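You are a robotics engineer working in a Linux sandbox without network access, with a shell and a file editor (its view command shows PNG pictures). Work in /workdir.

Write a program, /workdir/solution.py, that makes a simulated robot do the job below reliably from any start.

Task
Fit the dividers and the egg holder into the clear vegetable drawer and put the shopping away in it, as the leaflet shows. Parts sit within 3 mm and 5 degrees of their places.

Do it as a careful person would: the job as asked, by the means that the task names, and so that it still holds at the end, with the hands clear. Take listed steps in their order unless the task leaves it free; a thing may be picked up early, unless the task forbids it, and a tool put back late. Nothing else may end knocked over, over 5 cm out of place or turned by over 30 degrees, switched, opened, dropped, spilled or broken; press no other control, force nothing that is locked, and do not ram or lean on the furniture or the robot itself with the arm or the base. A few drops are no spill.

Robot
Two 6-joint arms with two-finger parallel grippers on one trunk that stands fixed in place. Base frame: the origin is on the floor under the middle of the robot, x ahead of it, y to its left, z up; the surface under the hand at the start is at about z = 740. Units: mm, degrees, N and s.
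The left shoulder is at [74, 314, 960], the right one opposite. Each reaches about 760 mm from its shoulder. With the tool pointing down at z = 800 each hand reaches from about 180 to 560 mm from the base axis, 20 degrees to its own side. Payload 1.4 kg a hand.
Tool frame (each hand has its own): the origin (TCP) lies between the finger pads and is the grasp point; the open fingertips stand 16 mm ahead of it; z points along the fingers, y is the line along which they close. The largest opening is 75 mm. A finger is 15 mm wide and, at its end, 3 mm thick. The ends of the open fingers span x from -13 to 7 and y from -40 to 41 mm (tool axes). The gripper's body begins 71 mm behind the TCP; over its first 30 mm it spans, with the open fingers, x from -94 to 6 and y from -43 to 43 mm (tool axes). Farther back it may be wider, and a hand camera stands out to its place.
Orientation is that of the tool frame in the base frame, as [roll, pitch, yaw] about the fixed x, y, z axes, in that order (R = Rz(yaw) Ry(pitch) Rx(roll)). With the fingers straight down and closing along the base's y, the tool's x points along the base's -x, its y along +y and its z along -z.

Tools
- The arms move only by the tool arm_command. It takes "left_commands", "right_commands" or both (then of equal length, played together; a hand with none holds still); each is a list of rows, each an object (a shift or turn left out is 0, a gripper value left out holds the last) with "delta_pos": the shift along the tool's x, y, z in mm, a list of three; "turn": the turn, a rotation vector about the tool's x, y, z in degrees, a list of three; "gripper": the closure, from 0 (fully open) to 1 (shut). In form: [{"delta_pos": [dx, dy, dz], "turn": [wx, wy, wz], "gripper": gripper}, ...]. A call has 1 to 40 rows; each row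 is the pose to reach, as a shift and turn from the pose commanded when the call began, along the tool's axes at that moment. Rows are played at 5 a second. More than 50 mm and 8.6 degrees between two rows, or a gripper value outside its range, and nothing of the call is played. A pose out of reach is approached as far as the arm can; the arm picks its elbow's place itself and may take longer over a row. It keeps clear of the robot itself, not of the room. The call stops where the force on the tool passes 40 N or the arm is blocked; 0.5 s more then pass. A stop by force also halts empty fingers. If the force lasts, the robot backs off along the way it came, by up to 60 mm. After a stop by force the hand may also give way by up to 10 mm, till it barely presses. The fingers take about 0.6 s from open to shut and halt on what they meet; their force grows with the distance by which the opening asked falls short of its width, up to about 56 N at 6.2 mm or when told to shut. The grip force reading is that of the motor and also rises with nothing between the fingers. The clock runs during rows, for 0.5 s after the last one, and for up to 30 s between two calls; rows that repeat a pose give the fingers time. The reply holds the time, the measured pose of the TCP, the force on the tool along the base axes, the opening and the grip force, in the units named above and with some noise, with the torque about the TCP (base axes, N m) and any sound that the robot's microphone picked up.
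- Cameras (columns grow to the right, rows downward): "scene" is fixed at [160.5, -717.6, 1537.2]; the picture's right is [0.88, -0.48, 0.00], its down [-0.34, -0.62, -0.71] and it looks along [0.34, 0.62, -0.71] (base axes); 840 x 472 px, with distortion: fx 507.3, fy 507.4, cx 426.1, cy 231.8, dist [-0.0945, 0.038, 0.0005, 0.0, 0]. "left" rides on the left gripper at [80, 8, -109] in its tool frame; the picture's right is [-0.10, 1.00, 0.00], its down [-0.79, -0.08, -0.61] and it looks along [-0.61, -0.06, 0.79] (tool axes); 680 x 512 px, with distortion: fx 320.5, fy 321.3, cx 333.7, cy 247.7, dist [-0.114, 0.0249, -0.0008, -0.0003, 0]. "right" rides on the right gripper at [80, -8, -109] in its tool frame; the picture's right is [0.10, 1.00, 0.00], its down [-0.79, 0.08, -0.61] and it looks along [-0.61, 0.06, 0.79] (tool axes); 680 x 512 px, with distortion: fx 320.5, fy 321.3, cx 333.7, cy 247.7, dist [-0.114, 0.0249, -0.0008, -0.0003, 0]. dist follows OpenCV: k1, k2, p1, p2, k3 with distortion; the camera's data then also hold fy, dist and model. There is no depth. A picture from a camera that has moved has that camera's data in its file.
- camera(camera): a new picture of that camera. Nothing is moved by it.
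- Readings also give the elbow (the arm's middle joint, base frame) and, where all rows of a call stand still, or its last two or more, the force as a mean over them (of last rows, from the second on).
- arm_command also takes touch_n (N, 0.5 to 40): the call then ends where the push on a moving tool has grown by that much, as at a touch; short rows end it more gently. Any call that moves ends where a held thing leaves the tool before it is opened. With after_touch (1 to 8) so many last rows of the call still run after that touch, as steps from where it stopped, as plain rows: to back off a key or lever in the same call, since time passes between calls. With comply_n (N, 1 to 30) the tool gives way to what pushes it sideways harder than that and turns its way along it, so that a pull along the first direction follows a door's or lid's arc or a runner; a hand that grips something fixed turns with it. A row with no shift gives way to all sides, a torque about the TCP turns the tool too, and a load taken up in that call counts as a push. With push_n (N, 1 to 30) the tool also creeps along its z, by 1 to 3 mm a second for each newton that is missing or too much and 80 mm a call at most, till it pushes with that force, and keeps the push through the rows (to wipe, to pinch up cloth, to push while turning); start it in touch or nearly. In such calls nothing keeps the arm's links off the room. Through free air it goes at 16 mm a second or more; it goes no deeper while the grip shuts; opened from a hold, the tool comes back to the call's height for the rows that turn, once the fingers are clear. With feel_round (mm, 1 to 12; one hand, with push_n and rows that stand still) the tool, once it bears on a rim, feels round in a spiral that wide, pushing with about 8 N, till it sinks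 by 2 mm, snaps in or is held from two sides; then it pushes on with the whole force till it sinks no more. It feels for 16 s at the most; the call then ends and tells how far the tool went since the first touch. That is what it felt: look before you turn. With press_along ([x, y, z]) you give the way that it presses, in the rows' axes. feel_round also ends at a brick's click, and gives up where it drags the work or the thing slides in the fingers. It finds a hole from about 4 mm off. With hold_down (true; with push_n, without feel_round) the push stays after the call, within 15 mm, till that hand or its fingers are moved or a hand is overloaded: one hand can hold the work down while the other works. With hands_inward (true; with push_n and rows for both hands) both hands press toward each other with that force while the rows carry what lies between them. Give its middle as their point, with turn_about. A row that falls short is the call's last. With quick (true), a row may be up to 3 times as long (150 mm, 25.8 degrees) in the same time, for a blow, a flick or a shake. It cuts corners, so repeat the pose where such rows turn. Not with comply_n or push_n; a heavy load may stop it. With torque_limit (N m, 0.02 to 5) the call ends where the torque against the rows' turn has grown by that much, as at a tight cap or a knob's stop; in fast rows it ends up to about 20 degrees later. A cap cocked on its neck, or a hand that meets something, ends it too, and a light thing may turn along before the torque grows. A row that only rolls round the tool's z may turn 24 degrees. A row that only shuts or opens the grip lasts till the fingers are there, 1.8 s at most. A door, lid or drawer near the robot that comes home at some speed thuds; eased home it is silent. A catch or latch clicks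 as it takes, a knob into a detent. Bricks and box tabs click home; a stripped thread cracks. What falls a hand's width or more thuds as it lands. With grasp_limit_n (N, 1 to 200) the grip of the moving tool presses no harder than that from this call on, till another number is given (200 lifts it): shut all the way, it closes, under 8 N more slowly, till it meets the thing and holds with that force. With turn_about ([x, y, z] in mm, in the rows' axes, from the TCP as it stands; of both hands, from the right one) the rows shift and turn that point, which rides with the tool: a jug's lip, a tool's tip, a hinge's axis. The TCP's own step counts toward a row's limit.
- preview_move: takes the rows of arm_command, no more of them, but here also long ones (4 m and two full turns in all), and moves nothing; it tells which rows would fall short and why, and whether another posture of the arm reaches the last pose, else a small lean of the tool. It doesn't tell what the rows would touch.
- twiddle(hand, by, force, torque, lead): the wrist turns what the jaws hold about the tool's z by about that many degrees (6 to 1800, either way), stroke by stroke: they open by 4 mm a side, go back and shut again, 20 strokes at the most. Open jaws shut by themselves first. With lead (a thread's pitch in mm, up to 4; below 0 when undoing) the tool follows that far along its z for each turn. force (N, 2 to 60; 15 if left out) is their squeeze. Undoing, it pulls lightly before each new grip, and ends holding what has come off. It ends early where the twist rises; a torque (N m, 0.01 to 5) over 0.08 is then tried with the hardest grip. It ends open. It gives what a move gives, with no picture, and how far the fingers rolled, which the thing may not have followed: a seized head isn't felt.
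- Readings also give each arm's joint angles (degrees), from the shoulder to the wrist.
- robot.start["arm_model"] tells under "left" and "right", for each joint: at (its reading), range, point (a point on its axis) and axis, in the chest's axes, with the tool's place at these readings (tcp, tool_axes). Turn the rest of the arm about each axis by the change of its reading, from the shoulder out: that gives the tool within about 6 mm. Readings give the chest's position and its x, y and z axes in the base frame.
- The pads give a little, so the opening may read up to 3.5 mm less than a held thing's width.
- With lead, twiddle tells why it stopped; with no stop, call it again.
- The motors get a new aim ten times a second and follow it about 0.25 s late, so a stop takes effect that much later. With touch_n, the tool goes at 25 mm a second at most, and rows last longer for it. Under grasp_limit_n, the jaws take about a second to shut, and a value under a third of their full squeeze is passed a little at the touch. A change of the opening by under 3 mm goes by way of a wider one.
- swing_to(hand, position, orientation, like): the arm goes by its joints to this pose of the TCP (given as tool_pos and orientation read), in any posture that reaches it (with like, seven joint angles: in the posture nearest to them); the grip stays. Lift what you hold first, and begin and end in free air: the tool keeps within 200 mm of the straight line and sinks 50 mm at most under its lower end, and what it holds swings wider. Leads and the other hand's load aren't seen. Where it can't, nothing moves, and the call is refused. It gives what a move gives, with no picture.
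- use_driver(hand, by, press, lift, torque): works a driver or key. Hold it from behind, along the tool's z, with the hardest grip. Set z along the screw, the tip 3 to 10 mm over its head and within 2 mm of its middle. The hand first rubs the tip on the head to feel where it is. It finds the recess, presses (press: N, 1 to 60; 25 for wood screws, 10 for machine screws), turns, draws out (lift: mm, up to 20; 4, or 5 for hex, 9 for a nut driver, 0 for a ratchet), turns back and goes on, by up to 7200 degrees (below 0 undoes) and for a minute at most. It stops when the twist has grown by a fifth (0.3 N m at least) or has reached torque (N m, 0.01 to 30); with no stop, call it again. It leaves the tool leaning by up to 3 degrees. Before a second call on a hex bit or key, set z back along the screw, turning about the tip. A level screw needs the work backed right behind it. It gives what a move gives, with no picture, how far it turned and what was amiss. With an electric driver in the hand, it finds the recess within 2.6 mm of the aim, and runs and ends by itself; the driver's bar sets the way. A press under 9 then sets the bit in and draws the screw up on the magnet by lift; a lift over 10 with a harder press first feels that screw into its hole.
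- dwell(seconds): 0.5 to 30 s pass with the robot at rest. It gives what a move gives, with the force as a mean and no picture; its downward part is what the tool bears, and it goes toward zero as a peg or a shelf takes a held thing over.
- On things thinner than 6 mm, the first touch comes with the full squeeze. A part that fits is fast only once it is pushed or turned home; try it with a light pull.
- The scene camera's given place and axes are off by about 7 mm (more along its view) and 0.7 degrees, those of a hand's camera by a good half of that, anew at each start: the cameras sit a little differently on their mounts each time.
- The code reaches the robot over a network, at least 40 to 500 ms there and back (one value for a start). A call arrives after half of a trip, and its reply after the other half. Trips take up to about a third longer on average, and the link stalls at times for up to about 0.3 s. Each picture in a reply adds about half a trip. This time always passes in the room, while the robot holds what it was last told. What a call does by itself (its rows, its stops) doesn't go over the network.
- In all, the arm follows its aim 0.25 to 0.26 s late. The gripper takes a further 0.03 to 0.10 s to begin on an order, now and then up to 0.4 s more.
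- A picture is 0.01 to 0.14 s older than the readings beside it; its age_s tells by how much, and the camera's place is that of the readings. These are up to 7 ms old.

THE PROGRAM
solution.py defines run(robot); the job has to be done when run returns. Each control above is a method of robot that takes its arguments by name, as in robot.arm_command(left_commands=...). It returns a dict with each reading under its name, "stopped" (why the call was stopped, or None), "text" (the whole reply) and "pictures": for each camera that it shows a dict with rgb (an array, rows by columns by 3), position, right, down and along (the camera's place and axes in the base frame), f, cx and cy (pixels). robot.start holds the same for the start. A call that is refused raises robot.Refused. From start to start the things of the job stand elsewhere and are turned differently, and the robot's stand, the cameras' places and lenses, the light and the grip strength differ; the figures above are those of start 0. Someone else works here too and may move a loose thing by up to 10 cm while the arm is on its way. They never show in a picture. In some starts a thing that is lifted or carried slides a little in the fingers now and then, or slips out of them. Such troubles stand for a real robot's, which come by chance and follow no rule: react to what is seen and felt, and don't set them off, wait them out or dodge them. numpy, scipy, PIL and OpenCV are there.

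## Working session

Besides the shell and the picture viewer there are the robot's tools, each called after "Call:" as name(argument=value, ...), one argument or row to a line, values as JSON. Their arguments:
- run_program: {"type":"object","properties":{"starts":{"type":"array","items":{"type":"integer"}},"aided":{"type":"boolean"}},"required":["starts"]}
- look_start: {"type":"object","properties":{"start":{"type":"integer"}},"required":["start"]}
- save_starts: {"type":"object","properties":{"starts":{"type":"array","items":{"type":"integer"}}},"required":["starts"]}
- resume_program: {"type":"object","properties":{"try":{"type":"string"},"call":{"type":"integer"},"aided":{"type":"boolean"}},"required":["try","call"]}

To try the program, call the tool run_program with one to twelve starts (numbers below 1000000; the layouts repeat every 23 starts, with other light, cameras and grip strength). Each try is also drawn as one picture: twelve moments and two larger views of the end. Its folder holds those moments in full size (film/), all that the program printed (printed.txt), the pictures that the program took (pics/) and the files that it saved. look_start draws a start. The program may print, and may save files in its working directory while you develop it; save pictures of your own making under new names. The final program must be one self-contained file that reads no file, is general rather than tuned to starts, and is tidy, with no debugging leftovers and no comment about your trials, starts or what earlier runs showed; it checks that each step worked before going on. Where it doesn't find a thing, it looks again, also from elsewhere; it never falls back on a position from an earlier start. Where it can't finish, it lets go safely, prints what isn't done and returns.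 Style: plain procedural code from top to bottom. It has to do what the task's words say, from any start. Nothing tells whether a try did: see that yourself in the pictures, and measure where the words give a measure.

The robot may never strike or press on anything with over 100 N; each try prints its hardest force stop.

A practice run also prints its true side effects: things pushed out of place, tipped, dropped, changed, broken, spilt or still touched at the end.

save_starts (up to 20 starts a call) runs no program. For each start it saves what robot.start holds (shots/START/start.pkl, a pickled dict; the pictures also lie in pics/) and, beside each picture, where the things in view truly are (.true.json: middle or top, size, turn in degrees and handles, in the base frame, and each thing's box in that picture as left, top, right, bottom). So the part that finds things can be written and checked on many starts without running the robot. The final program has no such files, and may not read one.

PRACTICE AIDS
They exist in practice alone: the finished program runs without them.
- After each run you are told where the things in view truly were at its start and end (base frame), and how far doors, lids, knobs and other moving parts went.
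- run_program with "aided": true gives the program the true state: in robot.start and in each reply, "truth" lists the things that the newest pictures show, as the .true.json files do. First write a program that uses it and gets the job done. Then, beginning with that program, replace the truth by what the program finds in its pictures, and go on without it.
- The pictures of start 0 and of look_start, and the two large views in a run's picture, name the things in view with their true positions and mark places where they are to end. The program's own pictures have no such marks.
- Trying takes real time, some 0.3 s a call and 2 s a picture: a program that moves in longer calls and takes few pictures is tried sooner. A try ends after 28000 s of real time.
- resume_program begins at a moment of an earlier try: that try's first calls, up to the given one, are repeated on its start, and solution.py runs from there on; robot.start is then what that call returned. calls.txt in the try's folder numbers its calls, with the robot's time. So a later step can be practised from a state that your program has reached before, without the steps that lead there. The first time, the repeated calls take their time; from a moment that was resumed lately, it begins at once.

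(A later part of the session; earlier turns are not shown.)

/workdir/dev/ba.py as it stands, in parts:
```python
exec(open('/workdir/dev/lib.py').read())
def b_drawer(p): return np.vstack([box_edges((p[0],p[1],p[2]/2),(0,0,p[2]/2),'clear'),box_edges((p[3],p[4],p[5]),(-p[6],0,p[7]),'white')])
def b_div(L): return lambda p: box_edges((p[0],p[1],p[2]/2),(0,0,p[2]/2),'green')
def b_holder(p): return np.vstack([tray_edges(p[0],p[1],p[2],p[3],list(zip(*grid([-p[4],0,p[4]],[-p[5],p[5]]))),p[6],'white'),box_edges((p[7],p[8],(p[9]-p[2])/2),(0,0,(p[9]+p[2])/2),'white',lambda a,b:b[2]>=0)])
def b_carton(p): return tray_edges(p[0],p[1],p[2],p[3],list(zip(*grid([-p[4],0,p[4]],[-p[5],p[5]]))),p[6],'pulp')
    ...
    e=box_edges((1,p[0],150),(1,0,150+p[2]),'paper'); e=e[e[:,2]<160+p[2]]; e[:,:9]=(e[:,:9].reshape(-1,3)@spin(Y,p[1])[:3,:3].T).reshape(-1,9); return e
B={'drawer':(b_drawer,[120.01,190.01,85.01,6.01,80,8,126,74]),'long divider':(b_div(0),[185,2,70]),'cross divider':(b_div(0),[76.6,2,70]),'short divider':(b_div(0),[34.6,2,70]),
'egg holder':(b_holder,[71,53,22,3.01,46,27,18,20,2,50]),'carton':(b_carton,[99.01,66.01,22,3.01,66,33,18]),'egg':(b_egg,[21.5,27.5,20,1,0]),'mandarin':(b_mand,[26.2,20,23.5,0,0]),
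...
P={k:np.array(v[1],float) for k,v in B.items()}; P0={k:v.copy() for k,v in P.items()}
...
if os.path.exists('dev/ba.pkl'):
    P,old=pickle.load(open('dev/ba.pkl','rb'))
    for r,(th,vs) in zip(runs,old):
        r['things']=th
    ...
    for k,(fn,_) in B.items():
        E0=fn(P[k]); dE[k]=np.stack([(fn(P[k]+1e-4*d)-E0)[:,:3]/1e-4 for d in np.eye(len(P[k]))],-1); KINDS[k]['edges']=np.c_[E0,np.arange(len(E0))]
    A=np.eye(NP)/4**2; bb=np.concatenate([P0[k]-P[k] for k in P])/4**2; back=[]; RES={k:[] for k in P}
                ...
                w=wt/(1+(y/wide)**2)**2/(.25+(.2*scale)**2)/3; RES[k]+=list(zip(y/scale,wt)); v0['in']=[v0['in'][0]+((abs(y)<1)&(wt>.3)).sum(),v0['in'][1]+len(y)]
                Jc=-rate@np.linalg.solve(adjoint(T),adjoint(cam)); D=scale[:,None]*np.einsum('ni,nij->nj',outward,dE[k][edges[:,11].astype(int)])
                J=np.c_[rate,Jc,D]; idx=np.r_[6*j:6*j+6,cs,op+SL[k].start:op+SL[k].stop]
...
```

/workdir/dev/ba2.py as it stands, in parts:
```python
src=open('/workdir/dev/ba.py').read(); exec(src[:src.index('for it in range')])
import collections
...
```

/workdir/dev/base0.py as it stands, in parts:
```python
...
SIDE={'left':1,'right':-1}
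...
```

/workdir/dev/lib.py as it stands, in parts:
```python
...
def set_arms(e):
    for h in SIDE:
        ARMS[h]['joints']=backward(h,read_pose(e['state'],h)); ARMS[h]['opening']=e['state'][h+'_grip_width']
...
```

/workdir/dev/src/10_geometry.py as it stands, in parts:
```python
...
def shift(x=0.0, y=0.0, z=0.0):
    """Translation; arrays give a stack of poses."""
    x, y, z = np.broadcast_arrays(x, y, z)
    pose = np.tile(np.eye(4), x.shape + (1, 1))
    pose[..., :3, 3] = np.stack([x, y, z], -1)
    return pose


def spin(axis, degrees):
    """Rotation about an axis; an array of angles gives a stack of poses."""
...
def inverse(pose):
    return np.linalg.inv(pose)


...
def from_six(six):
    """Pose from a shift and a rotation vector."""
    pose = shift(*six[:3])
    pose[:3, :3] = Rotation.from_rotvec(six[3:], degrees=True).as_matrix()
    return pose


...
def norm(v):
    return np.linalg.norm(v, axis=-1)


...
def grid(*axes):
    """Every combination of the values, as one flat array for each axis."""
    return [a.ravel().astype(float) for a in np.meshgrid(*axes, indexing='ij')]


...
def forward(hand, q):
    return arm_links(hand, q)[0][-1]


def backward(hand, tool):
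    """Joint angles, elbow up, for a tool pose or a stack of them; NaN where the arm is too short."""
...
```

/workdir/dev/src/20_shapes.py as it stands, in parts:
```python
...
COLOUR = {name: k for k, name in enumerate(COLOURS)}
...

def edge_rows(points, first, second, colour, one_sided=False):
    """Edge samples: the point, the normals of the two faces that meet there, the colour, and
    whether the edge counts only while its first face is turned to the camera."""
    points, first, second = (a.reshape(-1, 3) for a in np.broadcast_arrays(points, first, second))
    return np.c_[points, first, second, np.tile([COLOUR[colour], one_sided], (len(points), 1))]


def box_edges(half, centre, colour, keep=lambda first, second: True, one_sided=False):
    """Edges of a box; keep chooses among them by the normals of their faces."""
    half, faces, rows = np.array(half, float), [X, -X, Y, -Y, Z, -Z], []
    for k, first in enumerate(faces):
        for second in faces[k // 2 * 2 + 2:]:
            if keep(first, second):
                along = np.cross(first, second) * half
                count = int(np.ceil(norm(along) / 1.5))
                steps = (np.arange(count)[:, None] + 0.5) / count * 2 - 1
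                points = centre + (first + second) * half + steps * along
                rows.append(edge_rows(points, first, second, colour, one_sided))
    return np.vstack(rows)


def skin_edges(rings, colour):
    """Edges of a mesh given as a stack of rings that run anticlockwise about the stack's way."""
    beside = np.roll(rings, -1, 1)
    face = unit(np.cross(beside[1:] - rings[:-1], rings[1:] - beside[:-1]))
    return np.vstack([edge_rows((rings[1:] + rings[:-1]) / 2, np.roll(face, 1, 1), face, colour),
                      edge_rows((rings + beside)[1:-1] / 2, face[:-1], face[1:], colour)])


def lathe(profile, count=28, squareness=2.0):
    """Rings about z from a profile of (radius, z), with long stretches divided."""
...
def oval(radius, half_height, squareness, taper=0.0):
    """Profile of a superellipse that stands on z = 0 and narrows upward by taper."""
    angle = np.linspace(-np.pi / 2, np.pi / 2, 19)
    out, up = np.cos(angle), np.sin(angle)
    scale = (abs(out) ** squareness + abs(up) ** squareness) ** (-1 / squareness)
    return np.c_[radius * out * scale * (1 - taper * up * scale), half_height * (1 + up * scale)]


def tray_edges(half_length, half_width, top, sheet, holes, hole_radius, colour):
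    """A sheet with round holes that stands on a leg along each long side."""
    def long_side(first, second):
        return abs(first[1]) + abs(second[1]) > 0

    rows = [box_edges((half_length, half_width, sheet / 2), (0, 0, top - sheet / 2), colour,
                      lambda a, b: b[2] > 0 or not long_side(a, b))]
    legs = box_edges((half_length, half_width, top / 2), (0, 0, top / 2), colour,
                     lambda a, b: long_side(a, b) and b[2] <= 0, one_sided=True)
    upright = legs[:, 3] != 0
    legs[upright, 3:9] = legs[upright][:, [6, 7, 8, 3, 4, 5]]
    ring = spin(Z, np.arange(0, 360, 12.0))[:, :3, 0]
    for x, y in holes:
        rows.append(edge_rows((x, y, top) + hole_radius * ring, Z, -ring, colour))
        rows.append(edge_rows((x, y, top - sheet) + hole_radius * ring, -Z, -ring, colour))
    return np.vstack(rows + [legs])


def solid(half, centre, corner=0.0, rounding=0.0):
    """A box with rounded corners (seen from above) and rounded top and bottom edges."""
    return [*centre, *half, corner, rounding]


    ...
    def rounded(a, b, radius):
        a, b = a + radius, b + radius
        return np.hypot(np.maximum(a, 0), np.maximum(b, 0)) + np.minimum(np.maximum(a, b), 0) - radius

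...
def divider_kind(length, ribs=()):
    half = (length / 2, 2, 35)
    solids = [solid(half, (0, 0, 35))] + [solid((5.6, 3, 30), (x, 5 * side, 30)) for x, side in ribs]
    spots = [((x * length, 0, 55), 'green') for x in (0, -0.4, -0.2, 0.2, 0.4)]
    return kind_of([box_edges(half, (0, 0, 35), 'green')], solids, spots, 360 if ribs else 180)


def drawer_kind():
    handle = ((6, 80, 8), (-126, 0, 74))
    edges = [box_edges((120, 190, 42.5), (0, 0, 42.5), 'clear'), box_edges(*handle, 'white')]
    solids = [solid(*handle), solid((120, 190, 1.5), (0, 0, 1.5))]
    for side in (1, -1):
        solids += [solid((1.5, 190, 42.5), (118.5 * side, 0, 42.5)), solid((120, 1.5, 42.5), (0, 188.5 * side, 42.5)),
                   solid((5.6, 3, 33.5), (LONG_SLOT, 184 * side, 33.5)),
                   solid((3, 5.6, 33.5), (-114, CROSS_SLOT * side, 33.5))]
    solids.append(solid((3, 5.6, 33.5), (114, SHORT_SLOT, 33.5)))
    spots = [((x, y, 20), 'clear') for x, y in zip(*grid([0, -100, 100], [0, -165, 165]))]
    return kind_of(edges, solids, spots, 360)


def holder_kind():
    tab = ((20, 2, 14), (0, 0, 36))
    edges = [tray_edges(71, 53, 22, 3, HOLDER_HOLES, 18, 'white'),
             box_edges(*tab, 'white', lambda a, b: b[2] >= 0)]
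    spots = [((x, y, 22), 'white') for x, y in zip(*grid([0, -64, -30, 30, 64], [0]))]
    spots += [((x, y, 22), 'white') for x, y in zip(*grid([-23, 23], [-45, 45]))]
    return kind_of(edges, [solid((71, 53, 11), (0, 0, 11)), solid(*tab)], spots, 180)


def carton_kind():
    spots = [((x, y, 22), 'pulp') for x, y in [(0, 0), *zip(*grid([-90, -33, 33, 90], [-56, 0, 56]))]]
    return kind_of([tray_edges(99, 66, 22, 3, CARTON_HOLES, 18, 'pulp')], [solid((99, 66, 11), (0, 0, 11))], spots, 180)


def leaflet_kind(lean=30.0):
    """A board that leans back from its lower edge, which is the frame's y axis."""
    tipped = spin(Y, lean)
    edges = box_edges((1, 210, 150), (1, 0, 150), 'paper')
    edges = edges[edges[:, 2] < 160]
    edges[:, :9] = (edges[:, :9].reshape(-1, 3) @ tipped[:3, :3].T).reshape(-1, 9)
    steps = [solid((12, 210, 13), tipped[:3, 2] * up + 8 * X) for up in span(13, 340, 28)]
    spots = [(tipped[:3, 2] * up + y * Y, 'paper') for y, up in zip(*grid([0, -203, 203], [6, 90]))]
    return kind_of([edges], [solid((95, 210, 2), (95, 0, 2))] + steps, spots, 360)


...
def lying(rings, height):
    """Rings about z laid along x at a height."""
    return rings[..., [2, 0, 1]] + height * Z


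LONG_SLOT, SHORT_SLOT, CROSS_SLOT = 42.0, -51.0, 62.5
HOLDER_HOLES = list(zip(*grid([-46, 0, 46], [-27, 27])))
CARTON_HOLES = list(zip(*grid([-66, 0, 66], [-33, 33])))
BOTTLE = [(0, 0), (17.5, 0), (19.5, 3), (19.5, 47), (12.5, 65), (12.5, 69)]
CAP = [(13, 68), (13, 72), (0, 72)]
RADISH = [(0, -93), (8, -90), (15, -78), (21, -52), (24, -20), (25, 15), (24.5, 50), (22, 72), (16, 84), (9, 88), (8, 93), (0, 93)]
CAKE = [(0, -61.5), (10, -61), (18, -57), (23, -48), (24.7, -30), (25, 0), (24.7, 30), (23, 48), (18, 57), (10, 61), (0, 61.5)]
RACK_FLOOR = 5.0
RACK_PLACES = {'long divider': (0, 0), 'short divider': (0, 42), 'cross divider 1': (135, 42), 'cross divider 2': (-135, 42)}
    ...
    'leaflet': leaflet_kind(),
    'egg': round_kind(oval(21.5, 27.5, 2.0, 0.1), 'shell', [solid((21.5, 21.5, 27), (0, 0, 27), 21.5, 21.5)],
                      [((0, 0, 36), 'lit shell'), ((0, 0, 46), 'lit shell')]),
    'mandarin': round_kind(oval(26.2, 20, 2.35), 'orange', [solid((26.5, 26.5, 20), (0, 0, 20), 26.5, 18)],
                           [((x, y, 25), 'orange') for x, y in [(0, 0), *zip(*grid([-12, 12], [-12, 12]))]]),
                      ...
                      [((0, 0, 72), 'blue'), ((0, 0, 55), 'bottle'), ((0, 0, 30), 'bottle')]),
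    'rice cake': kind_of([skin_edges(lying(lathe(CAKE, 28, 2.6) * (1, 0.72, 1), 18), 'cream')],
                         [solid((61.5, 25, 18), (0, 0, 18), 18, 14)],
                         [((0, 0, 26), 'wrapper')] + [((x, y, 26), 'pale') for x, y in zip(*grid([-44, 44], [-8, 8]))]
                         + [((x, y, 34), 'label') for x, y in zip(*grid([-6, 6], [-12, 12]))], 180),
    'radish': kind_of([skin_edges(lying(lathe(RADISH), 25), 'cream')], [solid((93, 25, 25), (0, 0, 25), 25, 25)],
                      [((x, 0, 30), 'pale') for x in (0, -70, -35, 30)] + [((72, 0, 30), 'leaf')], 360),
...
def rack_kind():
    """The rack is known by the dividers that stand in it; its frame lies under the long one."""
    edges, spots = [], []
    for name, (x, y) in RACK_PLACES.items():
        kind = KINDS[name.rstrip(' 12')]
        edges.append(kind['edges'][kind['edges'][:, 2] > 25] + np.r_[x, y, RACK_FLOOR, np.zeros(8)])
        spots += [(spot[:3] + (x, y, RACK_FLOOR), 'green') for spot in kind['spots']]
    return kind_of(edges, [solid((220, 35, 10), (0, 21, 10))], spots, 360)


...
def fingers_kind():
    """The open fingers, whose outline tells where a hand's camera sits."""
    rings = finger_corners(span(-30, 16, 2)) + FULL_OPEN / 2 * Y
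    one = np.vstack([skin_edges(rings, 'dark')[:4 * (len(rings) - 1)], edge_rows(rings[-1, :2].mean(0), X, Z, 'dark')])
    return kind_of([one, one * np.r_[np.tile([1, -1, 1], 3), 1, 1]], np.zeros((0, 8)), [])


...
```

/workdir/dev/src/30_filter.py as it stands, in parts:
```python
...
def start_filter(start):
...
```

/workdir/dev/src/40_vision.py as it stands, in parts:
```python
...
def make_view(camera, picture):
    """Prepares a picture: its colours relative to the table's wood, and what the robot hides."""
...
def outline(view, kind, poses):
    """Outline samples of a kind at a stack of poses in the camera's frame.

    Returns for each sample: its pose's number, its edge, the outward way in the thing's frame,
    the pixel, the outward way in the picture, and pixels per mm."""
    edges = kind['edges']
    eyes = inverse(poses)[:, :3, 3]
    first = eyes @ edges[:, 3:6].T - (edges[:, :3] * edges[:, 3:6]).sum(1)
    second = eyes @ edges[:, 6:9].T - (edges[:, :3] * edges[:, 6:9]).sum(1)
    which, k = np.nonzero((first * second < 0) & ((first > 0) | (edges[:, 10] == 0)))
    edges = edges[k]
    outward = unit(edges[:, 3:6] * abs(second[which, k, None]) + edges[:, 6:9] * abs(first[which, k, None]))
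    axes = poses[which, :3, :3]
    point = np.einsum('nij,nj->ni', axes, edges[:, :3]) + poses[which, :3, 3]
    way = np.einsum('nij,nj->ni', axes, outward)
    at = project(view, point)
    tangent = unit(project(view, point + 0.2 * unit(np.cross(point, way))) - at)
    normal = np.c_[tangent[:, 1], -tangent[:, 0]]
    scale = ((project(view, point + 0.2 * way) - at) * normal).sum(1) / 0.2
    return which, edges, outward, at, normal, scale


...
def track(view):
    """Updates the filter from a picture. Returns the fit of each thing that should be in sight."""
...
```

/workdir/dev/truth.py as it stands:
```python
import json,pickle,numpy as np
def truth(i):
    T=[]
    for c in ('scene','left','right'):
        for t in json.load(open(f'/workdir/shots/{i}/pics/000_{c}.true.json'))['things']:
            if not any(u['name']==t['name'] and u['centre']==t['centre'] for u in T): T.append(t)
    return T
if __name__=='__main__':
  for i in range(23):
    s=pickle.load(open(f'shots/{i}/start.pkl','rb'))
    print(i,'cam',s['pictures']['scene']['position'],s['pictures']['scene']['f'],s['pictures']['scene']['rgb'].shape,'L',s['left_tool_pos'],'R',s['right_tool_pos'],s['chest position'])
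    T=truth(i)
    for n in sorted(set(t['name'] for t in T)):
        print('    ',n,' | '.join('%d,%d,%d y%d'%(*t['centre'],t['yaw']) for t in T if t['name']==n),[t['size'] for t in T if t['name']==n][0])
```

View /workdir/view/a.png

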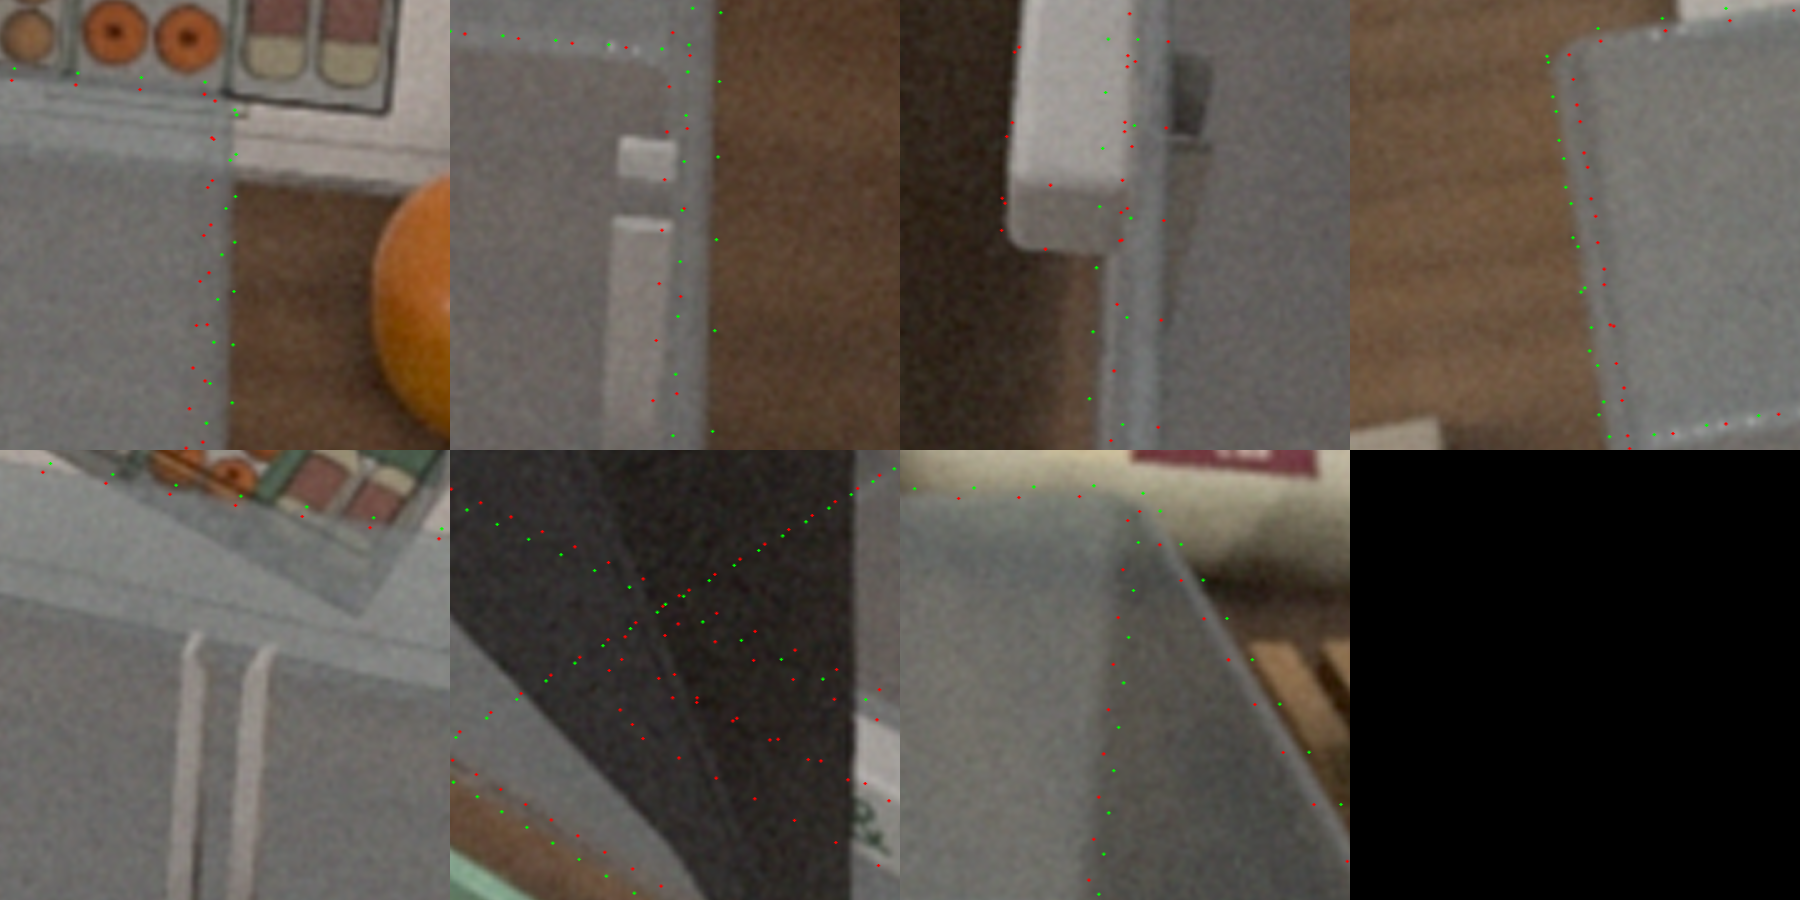

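```bash
cd /workdir; python3 - <<'E'
p='/workdir/dev/src/20_shapes.py'; s=open(p).read()
a=s.index("def edge_rows"); b=s.index("def skin_edges")
s=s[:a]+'''def edge_rows(points, first, second, colour, one_sided=False, radius=0.0):
    """Edge samples: the point, the normals of the two faces that meet there, the colour, whether
    the edge counts only while its first face is turned to the camera, and how it is rounded."""
    points, first, second = (a.reshape(-1, 3) for a in np.broadcast_arrays(points, first, second))
    return np.c_[points - radius * (first + second), first, second,
                 np.tile([COLOUR[colour], one_sided, radius], (len(points), 1))]


def box_edges(half, centre, colour, radii=(0, 0, 0), keep=lambda first, second: True, one_sided=False):
    """Edges of a box. radii: of its lower, upright and upper edges; keep chooses by the faces' normals."""
    half, faces, rows = np.array(half, float), [Y, -Y, X, -X, Z, -Z], []
    for k, first in enumerate(faces):
        for second in faces[k // 2 * 2 + 2:]:
            if keep(first, second):
                along = np.cross(first, second) * half
                count = int(np.ceil(norm(along) / 1.7))
                steps = (np.arange(count)[:, None] + 0.5) / count * 2 - 1
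                points = centre + (first + second) * half + steps * along
                rows.append(edge_rows(points, first, second, colour, one_sided, radii[int(second[2]) + 1]))
    return np.vstack(rows)


'''+s[b:]
a=s.index("    def long_side"); b=s.index("    ring = spin(Z, np.arange(0, 360, 12.0))")
s=s[:a]+'''    rows = [box_edges((half_length, half_width, sheet / 2), (0, 0, top - sheet / 2), colour,
                      keep=lambda first, second: second[2] > 0 or first[1] == 0),
            box_edges((half_length, half_width, top / 2), (0, 0, top / 2), colour,
                      keep=lambda first, second: second[2] <= 0 and first[1] != 0, one_sided=True)]
'''+s[b:]
s=s.replace("return np.vstack(rows + [legs])","return np.vstack(rows)").replace("box_edges(*tab, 'white', lambda a, b: b[2] >= 0)","box_edges(*tab, 'white', keep=lambda first, second: second[2] >= 0)")
s=s.replace("np.r_[np.tile([1, -1, 1], 3), 1, 1]","np.r_[np.tile([1, -1, 1], 3), 1, 1, 1]").replace("RACK_FLOOR, np.zeros(8)]","RACK_FLOOR, np.zeros(9)]")
open(p,'w').write(s)
p='/workdir/dev/src/40_vision.py'; s=open(p).read()
s=s.replace("    axes = poses[which, :3, :3]\n","    edges[:, :3] += edges[:, 11:12] * outward\n    axes = poses[which, :3, :3]\n")
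open(p,'w').write(s)
p='/workdir/dev/ba.py'; s=open(p).read()
s=s.replace("(0,0,p[2]/2),'clear')","(0,0,p[2]/2),'clear',p[8:11])").replace("(-p[6],0,p[7]),'white')","(-p[6],0,p[7]),'white',[p[11]]*3)").replace("80,8,126,74])","80,8,126,74,2,5,1.2,1.5])")
s=s.replace("(0,0,p[2]/2),'green')","(0,0,p[2]/2),'green',[p[3]]*3)").replace(",2,70])",",2,70,1])").replace("'white',lambda a,b:b[2]>=0","'white',keep=lambda a,b:b[2]>=0")
s=s.replace("-E0)[:,:3]/1e-4","-E0)[:,[0,1,2,11]]/1e-4").replace("np.einsum('ni,nij->nj',outward,dE[k][edges[:,11].astype(int)])","np.einsum('ni,nij->nj',np.c_[outward,np.ones(len(outward))],dE[k][edges[:,12].astype(int)])")
s=s.replace("    P,old=pickle.load(open('dev/ba.pkl','rb'))\n","    Po,old=pickle.load(open('dev/ba.pkl','rb')); P={k:Po[k] if len(Po[k])==len(P[k]) else P[k] for k in P}\n")
open(p,'w').write(s)
E
python3 dev/ba.py 14 1.0 | tail -14
```

```text
12 step 0.21 inl 0.905
13 step 0.19 inl 0.905
drawer [119.51, 189.82, 83.93, 5.57, 79.42, 8.59, 126.05, 73.75, 1.9, 4.96, -0.99, 0.43] mad 0.24 w 0.80
long divider [184.69, 1.94, 69.29, 0.07] mad 0.08 w 0.95
cross divider [76.03, 1.88, 69.06, -0.27] mad 0.12 w 0.94
short divider [34.02, 1.88, 69.14, -0.17] mad 0.14 w 0.92
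egg holder [71.24, 53.02, 21.5, 0.75, 47.09, 27.08, 18.05, 19.42, 1.67, 49.23] mad 0.20 w 0.93
carton [98.12, 61.91, 21.21, 1.33, 66.19, 33.03, 18.17] mad 0.19 w 0.93
egg [21.05, 26.43, 21.32, 1.65, 1.61] mad 0.32 w 0.69
mandarin [25.72, 18.52, 33.56, 0.33, 2.12] mad 0.48 w 0.95
bottle [13.42, 19.16, 47.62, 13.01, 63.53, 12.94, 72.34] mad 0.31 w 0.96
radish [12.29, 18.35, 23.69, 25.76, 26.2, 25.13, 22.48, 17.94, 7.63, 89.21, 24.75] mad 0.24 w 0.67
rice cake [24.98, 25.07, 24.17, 19.03, 11.87, 61.91, 32.45, 17.03, 18.67] mad 0.24 w 0.83
leaflet [210.18, 30.01, 4.93] mad 0.19 w 0.88
```

```bash
cd /workdir; python3 - <<'E'
p='/workdir/dev/src/20_shapes.py'; s=open(p).read()
def rep(a,b):
    global s
    assert a in s,a
    s=s.replace(a,b)
rep("""    half = (length / 2, 2, 35)
    solids = [solid(half, (0, 0, 35))]""","""    solids = [solid((length / 2, 2, 35), (0, 0, 35))]""")
rep("box_edges(half, (0, 0, 35), 'green')","box_edges((length / 2 - 0.4, 1.9, 34.8), (0, 0, 35), 'green')")
rep("RACK_FLOOR = 5.0","RACK_FLOOR = 4.5")
rep("handle = ((6, 80, 8), (-126, 0, 74))","handle = ((5.6, 79.4, 8.6), (-126, 0, 73.8))")
rep("box_edges((120, 190, 42.5), (0, 0, 42.5), 'clear'), box_edges(*handle, 'white')","box_edges((119.7, 190, 42.2), (0, 0, 42.2), 'clear', (2.2, 5.4, 0)), box_edges(*handle, 'white', (0.5, 0.5, 0.5))")
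rep("tab = ((20, 2, 14), (0, 0, 36))","tab = ((19.5, 1.7, 14), (0, 0, 35.3))")
rep("tray_edges(71, 53, 22, 3, HOLDER_HOLES, 18, 'white')","tray_edges(71.2, 53, 21.5, 0.8, HOLDER_HOLES, 18, 'white')")
rep("grid([-46, 0, 46], [-27, 27])","grid([-47, 0, 47], [-27, 27])")
rep("tray_edges(99, 66, 22, 3, CARTON_HOLES, 18, 'pulp')], [solid((99, 66, 11), (0, 0, 11))]","tray_edges(98.1, 62, 21.2, 1.3, CARTON_HOLES, 18.1, 'pulp')], [solid((98, 62, 11), (0, 0, 11))]")
rep("grid([-90, -33, 33, 90], [-56, 0, 56])","grid([-90, -33, 33, 90], [-54, 0, 54])")
rep("oval(21.5, 27.5, 2.0, 0.1)","oval(21.1, 26.4, 2.13, 0.165) + (0, 1.6)")
rep("oval(26.2, 20, 2.35)","oval(25.7, 18.5, 3.3, 0.03) + (0, 2.1)")
rep("solid((26.5, 26.5, 20), (0, 0, 20), 26.5, 18)","solid((26.3, 26.3, 20), (0, 0, 20), 26.3, 14)")
rep("BOTTLE = [(0, 0), (17.5, 0), (19.5, 3), (19.5, 47), (12.5, 65), (12.5, 69)]\nCAP = [(13, 68), (13, 72), (0, 72)]","BOTTLE = [(0, 0), (14, 0), (19.2, 3), (19.2, 47.6), (13, 63.5), (13, 69)]\nCAP = [(13, 68), (13, 72.3), (0, 72.3)]")
a=s.index("RADISH = ["); b=s.index("RACK_FLOOR =")
s=s[:a]+'''RADISH = [(0, -89.2), (12.3, -86.3), (18.3, -74.8), (23.7, -50), (25.8, -19), (26.2, 14), (25.1, 48), (22.5, 69),
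          (17.9, 80.6), (7.6, 84.4), (6.6, 89.2), (0, 89.2)]
CAKE = [(0, -61.9), (11.9, -61.4), (19, -57.4), (24.2, -48), (25, -30), (25, 30), (24.2, 48), (19, 57.4), (11.9, 61.4), (0, 61.9)]
'''+s[b:]
rep("lathe(CAKE, 28, 2.6) * (1, 0.72, 1), 18)","lathe(CAKE, 28, 3.2) * (1, 0.68, 1), 18.6)")
rep("solid((61.5, 25, 18), (0, 0, 18), 18, 14)","solid((62, 25, 18), (0, 0, 18), 18, 12)")
rep("lying(lathe(RADISH), 25), 'cream')], [solid((93, 25, 25), (0, 0, 25), 25, 25)]","lying(lathe(RADISH), 24.8), 'cream')], [solid((90, 26, 25), (0, 0, 25), 25, 25)]")
rep("def leaflet_kind(lean=30.0):","def leaflet_kind():"); rep("spin(Y, lean)","spin(Y, 30.0)"); rep("(1, 0, 150), 'paper')","(1, 0, 155), 'paper')")
open(p,'w').write(s)
E
cat > dev/reg2.py <<'E'
exec(open('/workdir/dev/lib.py').read())
P,runs=pickle.load(open('dev/ba.pkl','rb')); D=[]
for th,vs in runs:
    run,st=vs[0]['run'],vs[0]['st']; s0=pickle.load(open(f'shots/{st}/start.pkl','rb')); L=pickle.load(open(f'runs/{run}_start{st}/log.pkl','rb'))
    start_filter(s0)
    for h in SIDE:
        for e in [e for e in L if e['cam']==h][-6:]:
            set_arms(e); track(make_view(h,e['pic']))
        cam=THINGS[h+' camera']; mount=cam['base']@from_six(FILTER['mean'][cam['slot']]); sl=cam['slot']; E=[]
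        for v in vs:
            if v['camera']!=h+' camera' or v['inl'][1]<150 or v['inl'][0]/v['inl'][1]<.8: continue
            q=v['arms'][h][0]; c=L[v['i']]['cmd'][h]; T=shift(*c[0]); T[:3,:3]=c[1]
            E.append(dict(q=q,pose=v['pose'],C=np.linalg.inv(v['H']+np.eye(6)*1e-3),lag=backward(h,T)-q))
        D.append(dict(h=h,run=run,st=st,mount=mount,MC=FILTER['cov'][sl,sl].copy(),E=E))
pickle.dump(D,open('dev/regdata.pkl','wb'))
for d in D:
    if d['run']=='006' and d['st']==3 and d['h']=='left':
        for e in d['E']:
            T=e['pose']@inverse(d['mount']); F=forward(d['h'],e['q']); print(e['q'].round(0),'dq',backward(d['h'],T)-e['q'],'dp',(T-F)[:3,3].round(1),np.sqrt(np.diag(e['C'])))
print([len(d['E']) for d in D])
E
python3 dev/reg2.py
```

```text
[14. 25. 83. 56. 76. 17.] dq [ 0.15  3.18 -4.3   4.44  1.61  1.53] dp [ 0.8  2.2 -3.6] [0.24 0.37 0.13 0.07 0.03 0.02]
[30. 31. 81. 55. 85.  4.] dq [-0.23  3.35 -4.8   5.    1.68  1.16] dp [ 2.   5.4 -2.4] [0.19 0.35 0.1  0.07 0.03 0.02]
[42. 28. 83. 50. 90.  2.] dq [-0.71  3.16 -4.07  4.59  1.67  0.78] dp [ 4.5  8.8 -5. ] [0.2  0.28 0.08 0.05 0.03 0.02]
[44. 21. 89. 54. 94.  5.] dq [-0.91  2.78 -3.37  4.07  1.74  0.66] dp [ 5.2  9.8 -3.1] [0.2  0.33 0.09 0.05 0.03 0.02]
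[41. 32. 76. 59. 99. 10.] dq [-0.61  3.06 -4.26  4.53  1.73  0.79] dp [ 4.1  8.2 -2.4] [0.22 0.36 0.09 0.06 0.03 0.02]
[35. 30. 75. 77. 98.  0.] dq [-0.47  3.52 -4.88  4.43  1.92  1.13] dp [5.2 5.5 1.4] [0.25 0.38 0.11 0.06 0.04 0.02]
[ 32.  44.  62.  67.  91. -10.] dq [-0.24  4.61 -7.44  6.49  1.84  1.21] dp [ 2.5  5.8 -1.1] [0.2  0.32 0.09 0.07 0.03 0.02]
[ 35.  40.  63.  81. 102. -22.] dq [-0.54  4.5  -6.99  5.62  1.8   1.23] dp [5.9 5.4 2. ] [0.38 0.45 0.11 0.08 0.06 0.02]
[ 28.  21.  85.  61. 100. -13.] dq [-0.22  3.31 -4.22  4.32  1.6   1.19] dp [ 1.8  4.8 -1.2] [0.34 0.44 0.12 0.07 0.05 0.02]
[ 39.  21.  96.  58.  82. -13.] dq [-0.71  3.16 -3.88  4.42  2.13  0.86] dp [ 4.9  8.5 -0.8] [0.28 0.52 0.22 0.09 0.06 0.04]
[ 38.  12. 108.  40.  76. -18.] dq [-0.6   2.88 -3.02  3.86  1.86  0.77] dp [ 3.4  8.1 -5.2] [0.25 0.41 0.15 0.06 0.04 0.04]
[ 21.   6. 108.  49.  73. -35.] dq [-0.14  2.98 -2.98  3.41  1.75  1.41] dp [ 0.7  5.1 -4.1] [0.37 0.48 0.15 0.07 0.05 0.05]
[ 22.  -8. 134.  18.  91. -40.] dq [-0.47  3.06 -2.18  2.44  1.24  1.34] dp [ 0.8  5.6 -8. ] [0.35 0.34 0.12 0.05 0.05 0.04]
[  4.  -2. 122.  41.  65. -73.] dq [ 0.52  2.93 -2.45  2.55  1.52  2.23] dp [-1.2  1.2 -6. ] [0.41 0.22 0.15 0.04 0.06 0.04]
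[ 32.  46.  42.  81.  84. -22.] dq [ -0.39   7.17 -10.83   8.9    1.89   1.15] dp [-1.1  9.9 -9.1] [0.27 0.33 0.12 0.06 0.04 0.03]
[ 44.  20.  84.  77. 103.  28.] dq [-0.94  2.89 -4.2   3.66  1.92  0.67] dp [8.9 5.9 3.4] [0.28 0.3  0.11 0.05 0.03 0.02]
[ 35.  -4. 109.  54.  87.  28.] dq [-0.6   2.68 -2.12  2.87  1.82  0.74] dp [ 3.6  7.2 -5.2] [0.28 0.29 0.12 0.05 0.03 0.02]
[ 42.   0. 106.  45.  98.  98.] dq [-1.02  2.44 -1.96  2.83  1.42  0.43] dp [ 7.1  8.8 -9.3] [0.35 0.46 0.17 0.06 0.04 0.04]
[ 53.  17.  98.  44.  93. 111.] dq [-1.16  2.33 -2.42  3.7   1.7   0.21] dp [ 9.4 10.8 -9.7] [0.26 0.54 0.16 0.09 0.05 0.03]
[19, 19, 19, 20, 20, 18, 9, 6, 5, 6, 5, 7, 5, 7, 5, 7, 5, 7, 5, 7, 5, 7, 6, 5]
```

```bash
cd /workdir; ls -la . dev dev/src
```

```text
.:
total 44
drwxr-xr-x  8 agent agent 4096 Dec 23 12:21 .
drwxr-xr-x 22 root  root  4096 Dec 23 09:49 ..
drwxr-xr-x  3 agent agent 4096 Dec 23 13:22 dev
drwxr-xr-x  2 agent agent 4096 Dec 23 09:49 pics
drwxr-xr-x 20 agent agent 4096 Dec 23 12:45 runs
drwxr-xr-x 25 agent agent 4096 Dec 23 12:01 shots
-rw-r--r--  1 agent agent 4194 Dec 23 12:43 solution.py
drwxr-xr-x  3 agent agent 4096 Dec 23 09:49 start0
drwxr-xr-x  2 agent agent 4096 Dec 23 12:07 view

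dev:
total 409540
drwxr-xr-x 3 agent agent     4096 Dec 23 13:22 .
drwxr-xr-x 8 agent agent     4096 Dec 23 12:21 ..
-rw-r--r-- 1 agent agent   253775 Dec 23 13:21 ba.pkl
-rw-r--r-- 1 agent agent     6234 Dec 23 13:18 ba.py
-rw-r--r-- 1 agent agent     2150 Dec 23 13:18 ba2.py
-rw-r--r-- 1 agent agent     2486 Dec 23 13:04 ba_finger.py
-rw-r--r-- 1 agent agent     3600 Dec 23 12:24 base0.py
-rw-r--r-- 1 agent agent     1162 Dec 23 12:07 cam.py
-rw-r--r-- 1 agent agent 56899792 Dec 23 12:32 close0.pkl
-rw-r--r-- 1 agent agent     6222 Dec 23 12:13 fit0.py
-rw-r--r-- 1 agent agent      774 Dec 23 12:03 kin.py
-rw-r--r-- 1 agent agent     2296 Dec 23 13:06 lib.py
-rw-r--r-- 1 agent agent     2562 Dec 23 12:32 meas0.py
-rw-r--r-- 1 agent agent      503 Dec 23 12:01 mont.py
-rw-r--r-- 1 agent agent     1258 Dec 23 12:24 plot.py
-rw-r--r-- 1 agent agent    43910 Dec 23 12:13 poses0.pkl
-rw-r--r-- 1 agent agent    43909 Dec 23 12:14 poses3.pkl
-rw-r--r-- 1 agent agent    43910 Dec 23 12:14 poses7.pkl
-rw-r--r-- 1 agent agent     1607 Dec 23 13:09 prep.py
-rw-r--r-- 1 agent agent 57342086 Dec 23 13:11 prep_006_0.pkl
-rw-r--r-- 1 agent agent 57341912 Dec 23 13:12 prep_006_3.pkl
-rw-r--r-- 1 agent agent 57342086 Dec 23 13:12 prep_006_7.pkl
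-rw-r--r-- 1 agent agent 32062178 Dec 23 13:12 prep_007_0.pkl
-rw-r--r-- 1 agent agent 19711972 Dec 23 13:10 prep_011_1.pkl
-rw-r--r-- 1 agent agent 19711972 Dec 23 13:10 prep_011_10.pkl
-rw-r--r-- 1 agent agent 19712146 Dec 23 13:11 prep_011_13.pkl
-rw-r--r-- 1 agent agent 19711972 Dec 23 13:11 prep_011_17.pkl
-rw-r--r-- 1 agent agent 19712146 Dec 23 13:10 prep_011_2.pkl
-rw-r--r-- 1 agent agent 19712146 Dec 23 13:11 prep_011_20.pkl
-rw-r--r-- 1 agent agent 19712146 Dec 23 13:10 prep_011_6.pkl
-rw-r--r-- 1 agent agent 19712146 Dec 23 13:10 prep_011_8.pkl
-rw-r--r-- 1 agent agent     1431 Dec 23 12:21 rectgrip.py
-rw-r--r-- 1 agent agent     2686 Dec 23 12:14 reg.py
-rw-r--r-- 1 agent agent     1261 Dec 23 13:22 reg2.py
-rw-r--r-- 1 agent agent   160238 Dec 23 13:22 regdata.pkl
-rw-r--r-- 1 agent agent      779 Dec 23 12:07 show.py
drwxr-xr-x 2 agent agent     4096 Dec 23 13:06 src
-rw-r--r-- 1 agent agent      594 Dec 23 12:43 survey.py
-rw-r--r-- 1 agent agent      702 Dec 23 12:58 t1.py
-rw-r--r-- 1 agent agent     2129 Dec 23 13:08 t2.py
-rw-r--r-- 1 agent agent      995 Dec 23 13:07 t3.py
-rw-r--r-- 1 agent agent      786 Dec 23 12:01 truth.py

dev/src:
total 60
drwxr-xr-x 2 agent agent  4096 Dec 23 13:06 .
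drwxr-xr-x 3 agent agent  4096 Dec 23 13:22 ..
-rw-r--r-- 1 agent agent  6258 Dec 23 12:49 10_geometry.py
-rw-r--r-- 1 agent agent 14388 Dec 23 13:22 20_shapes.py
-rw-r--r-- 1 agent agent  5910 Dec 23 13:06 30_filter.py
-rw-r--r-- 1 agent agent 18641 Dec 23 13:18 40_vision.py
```

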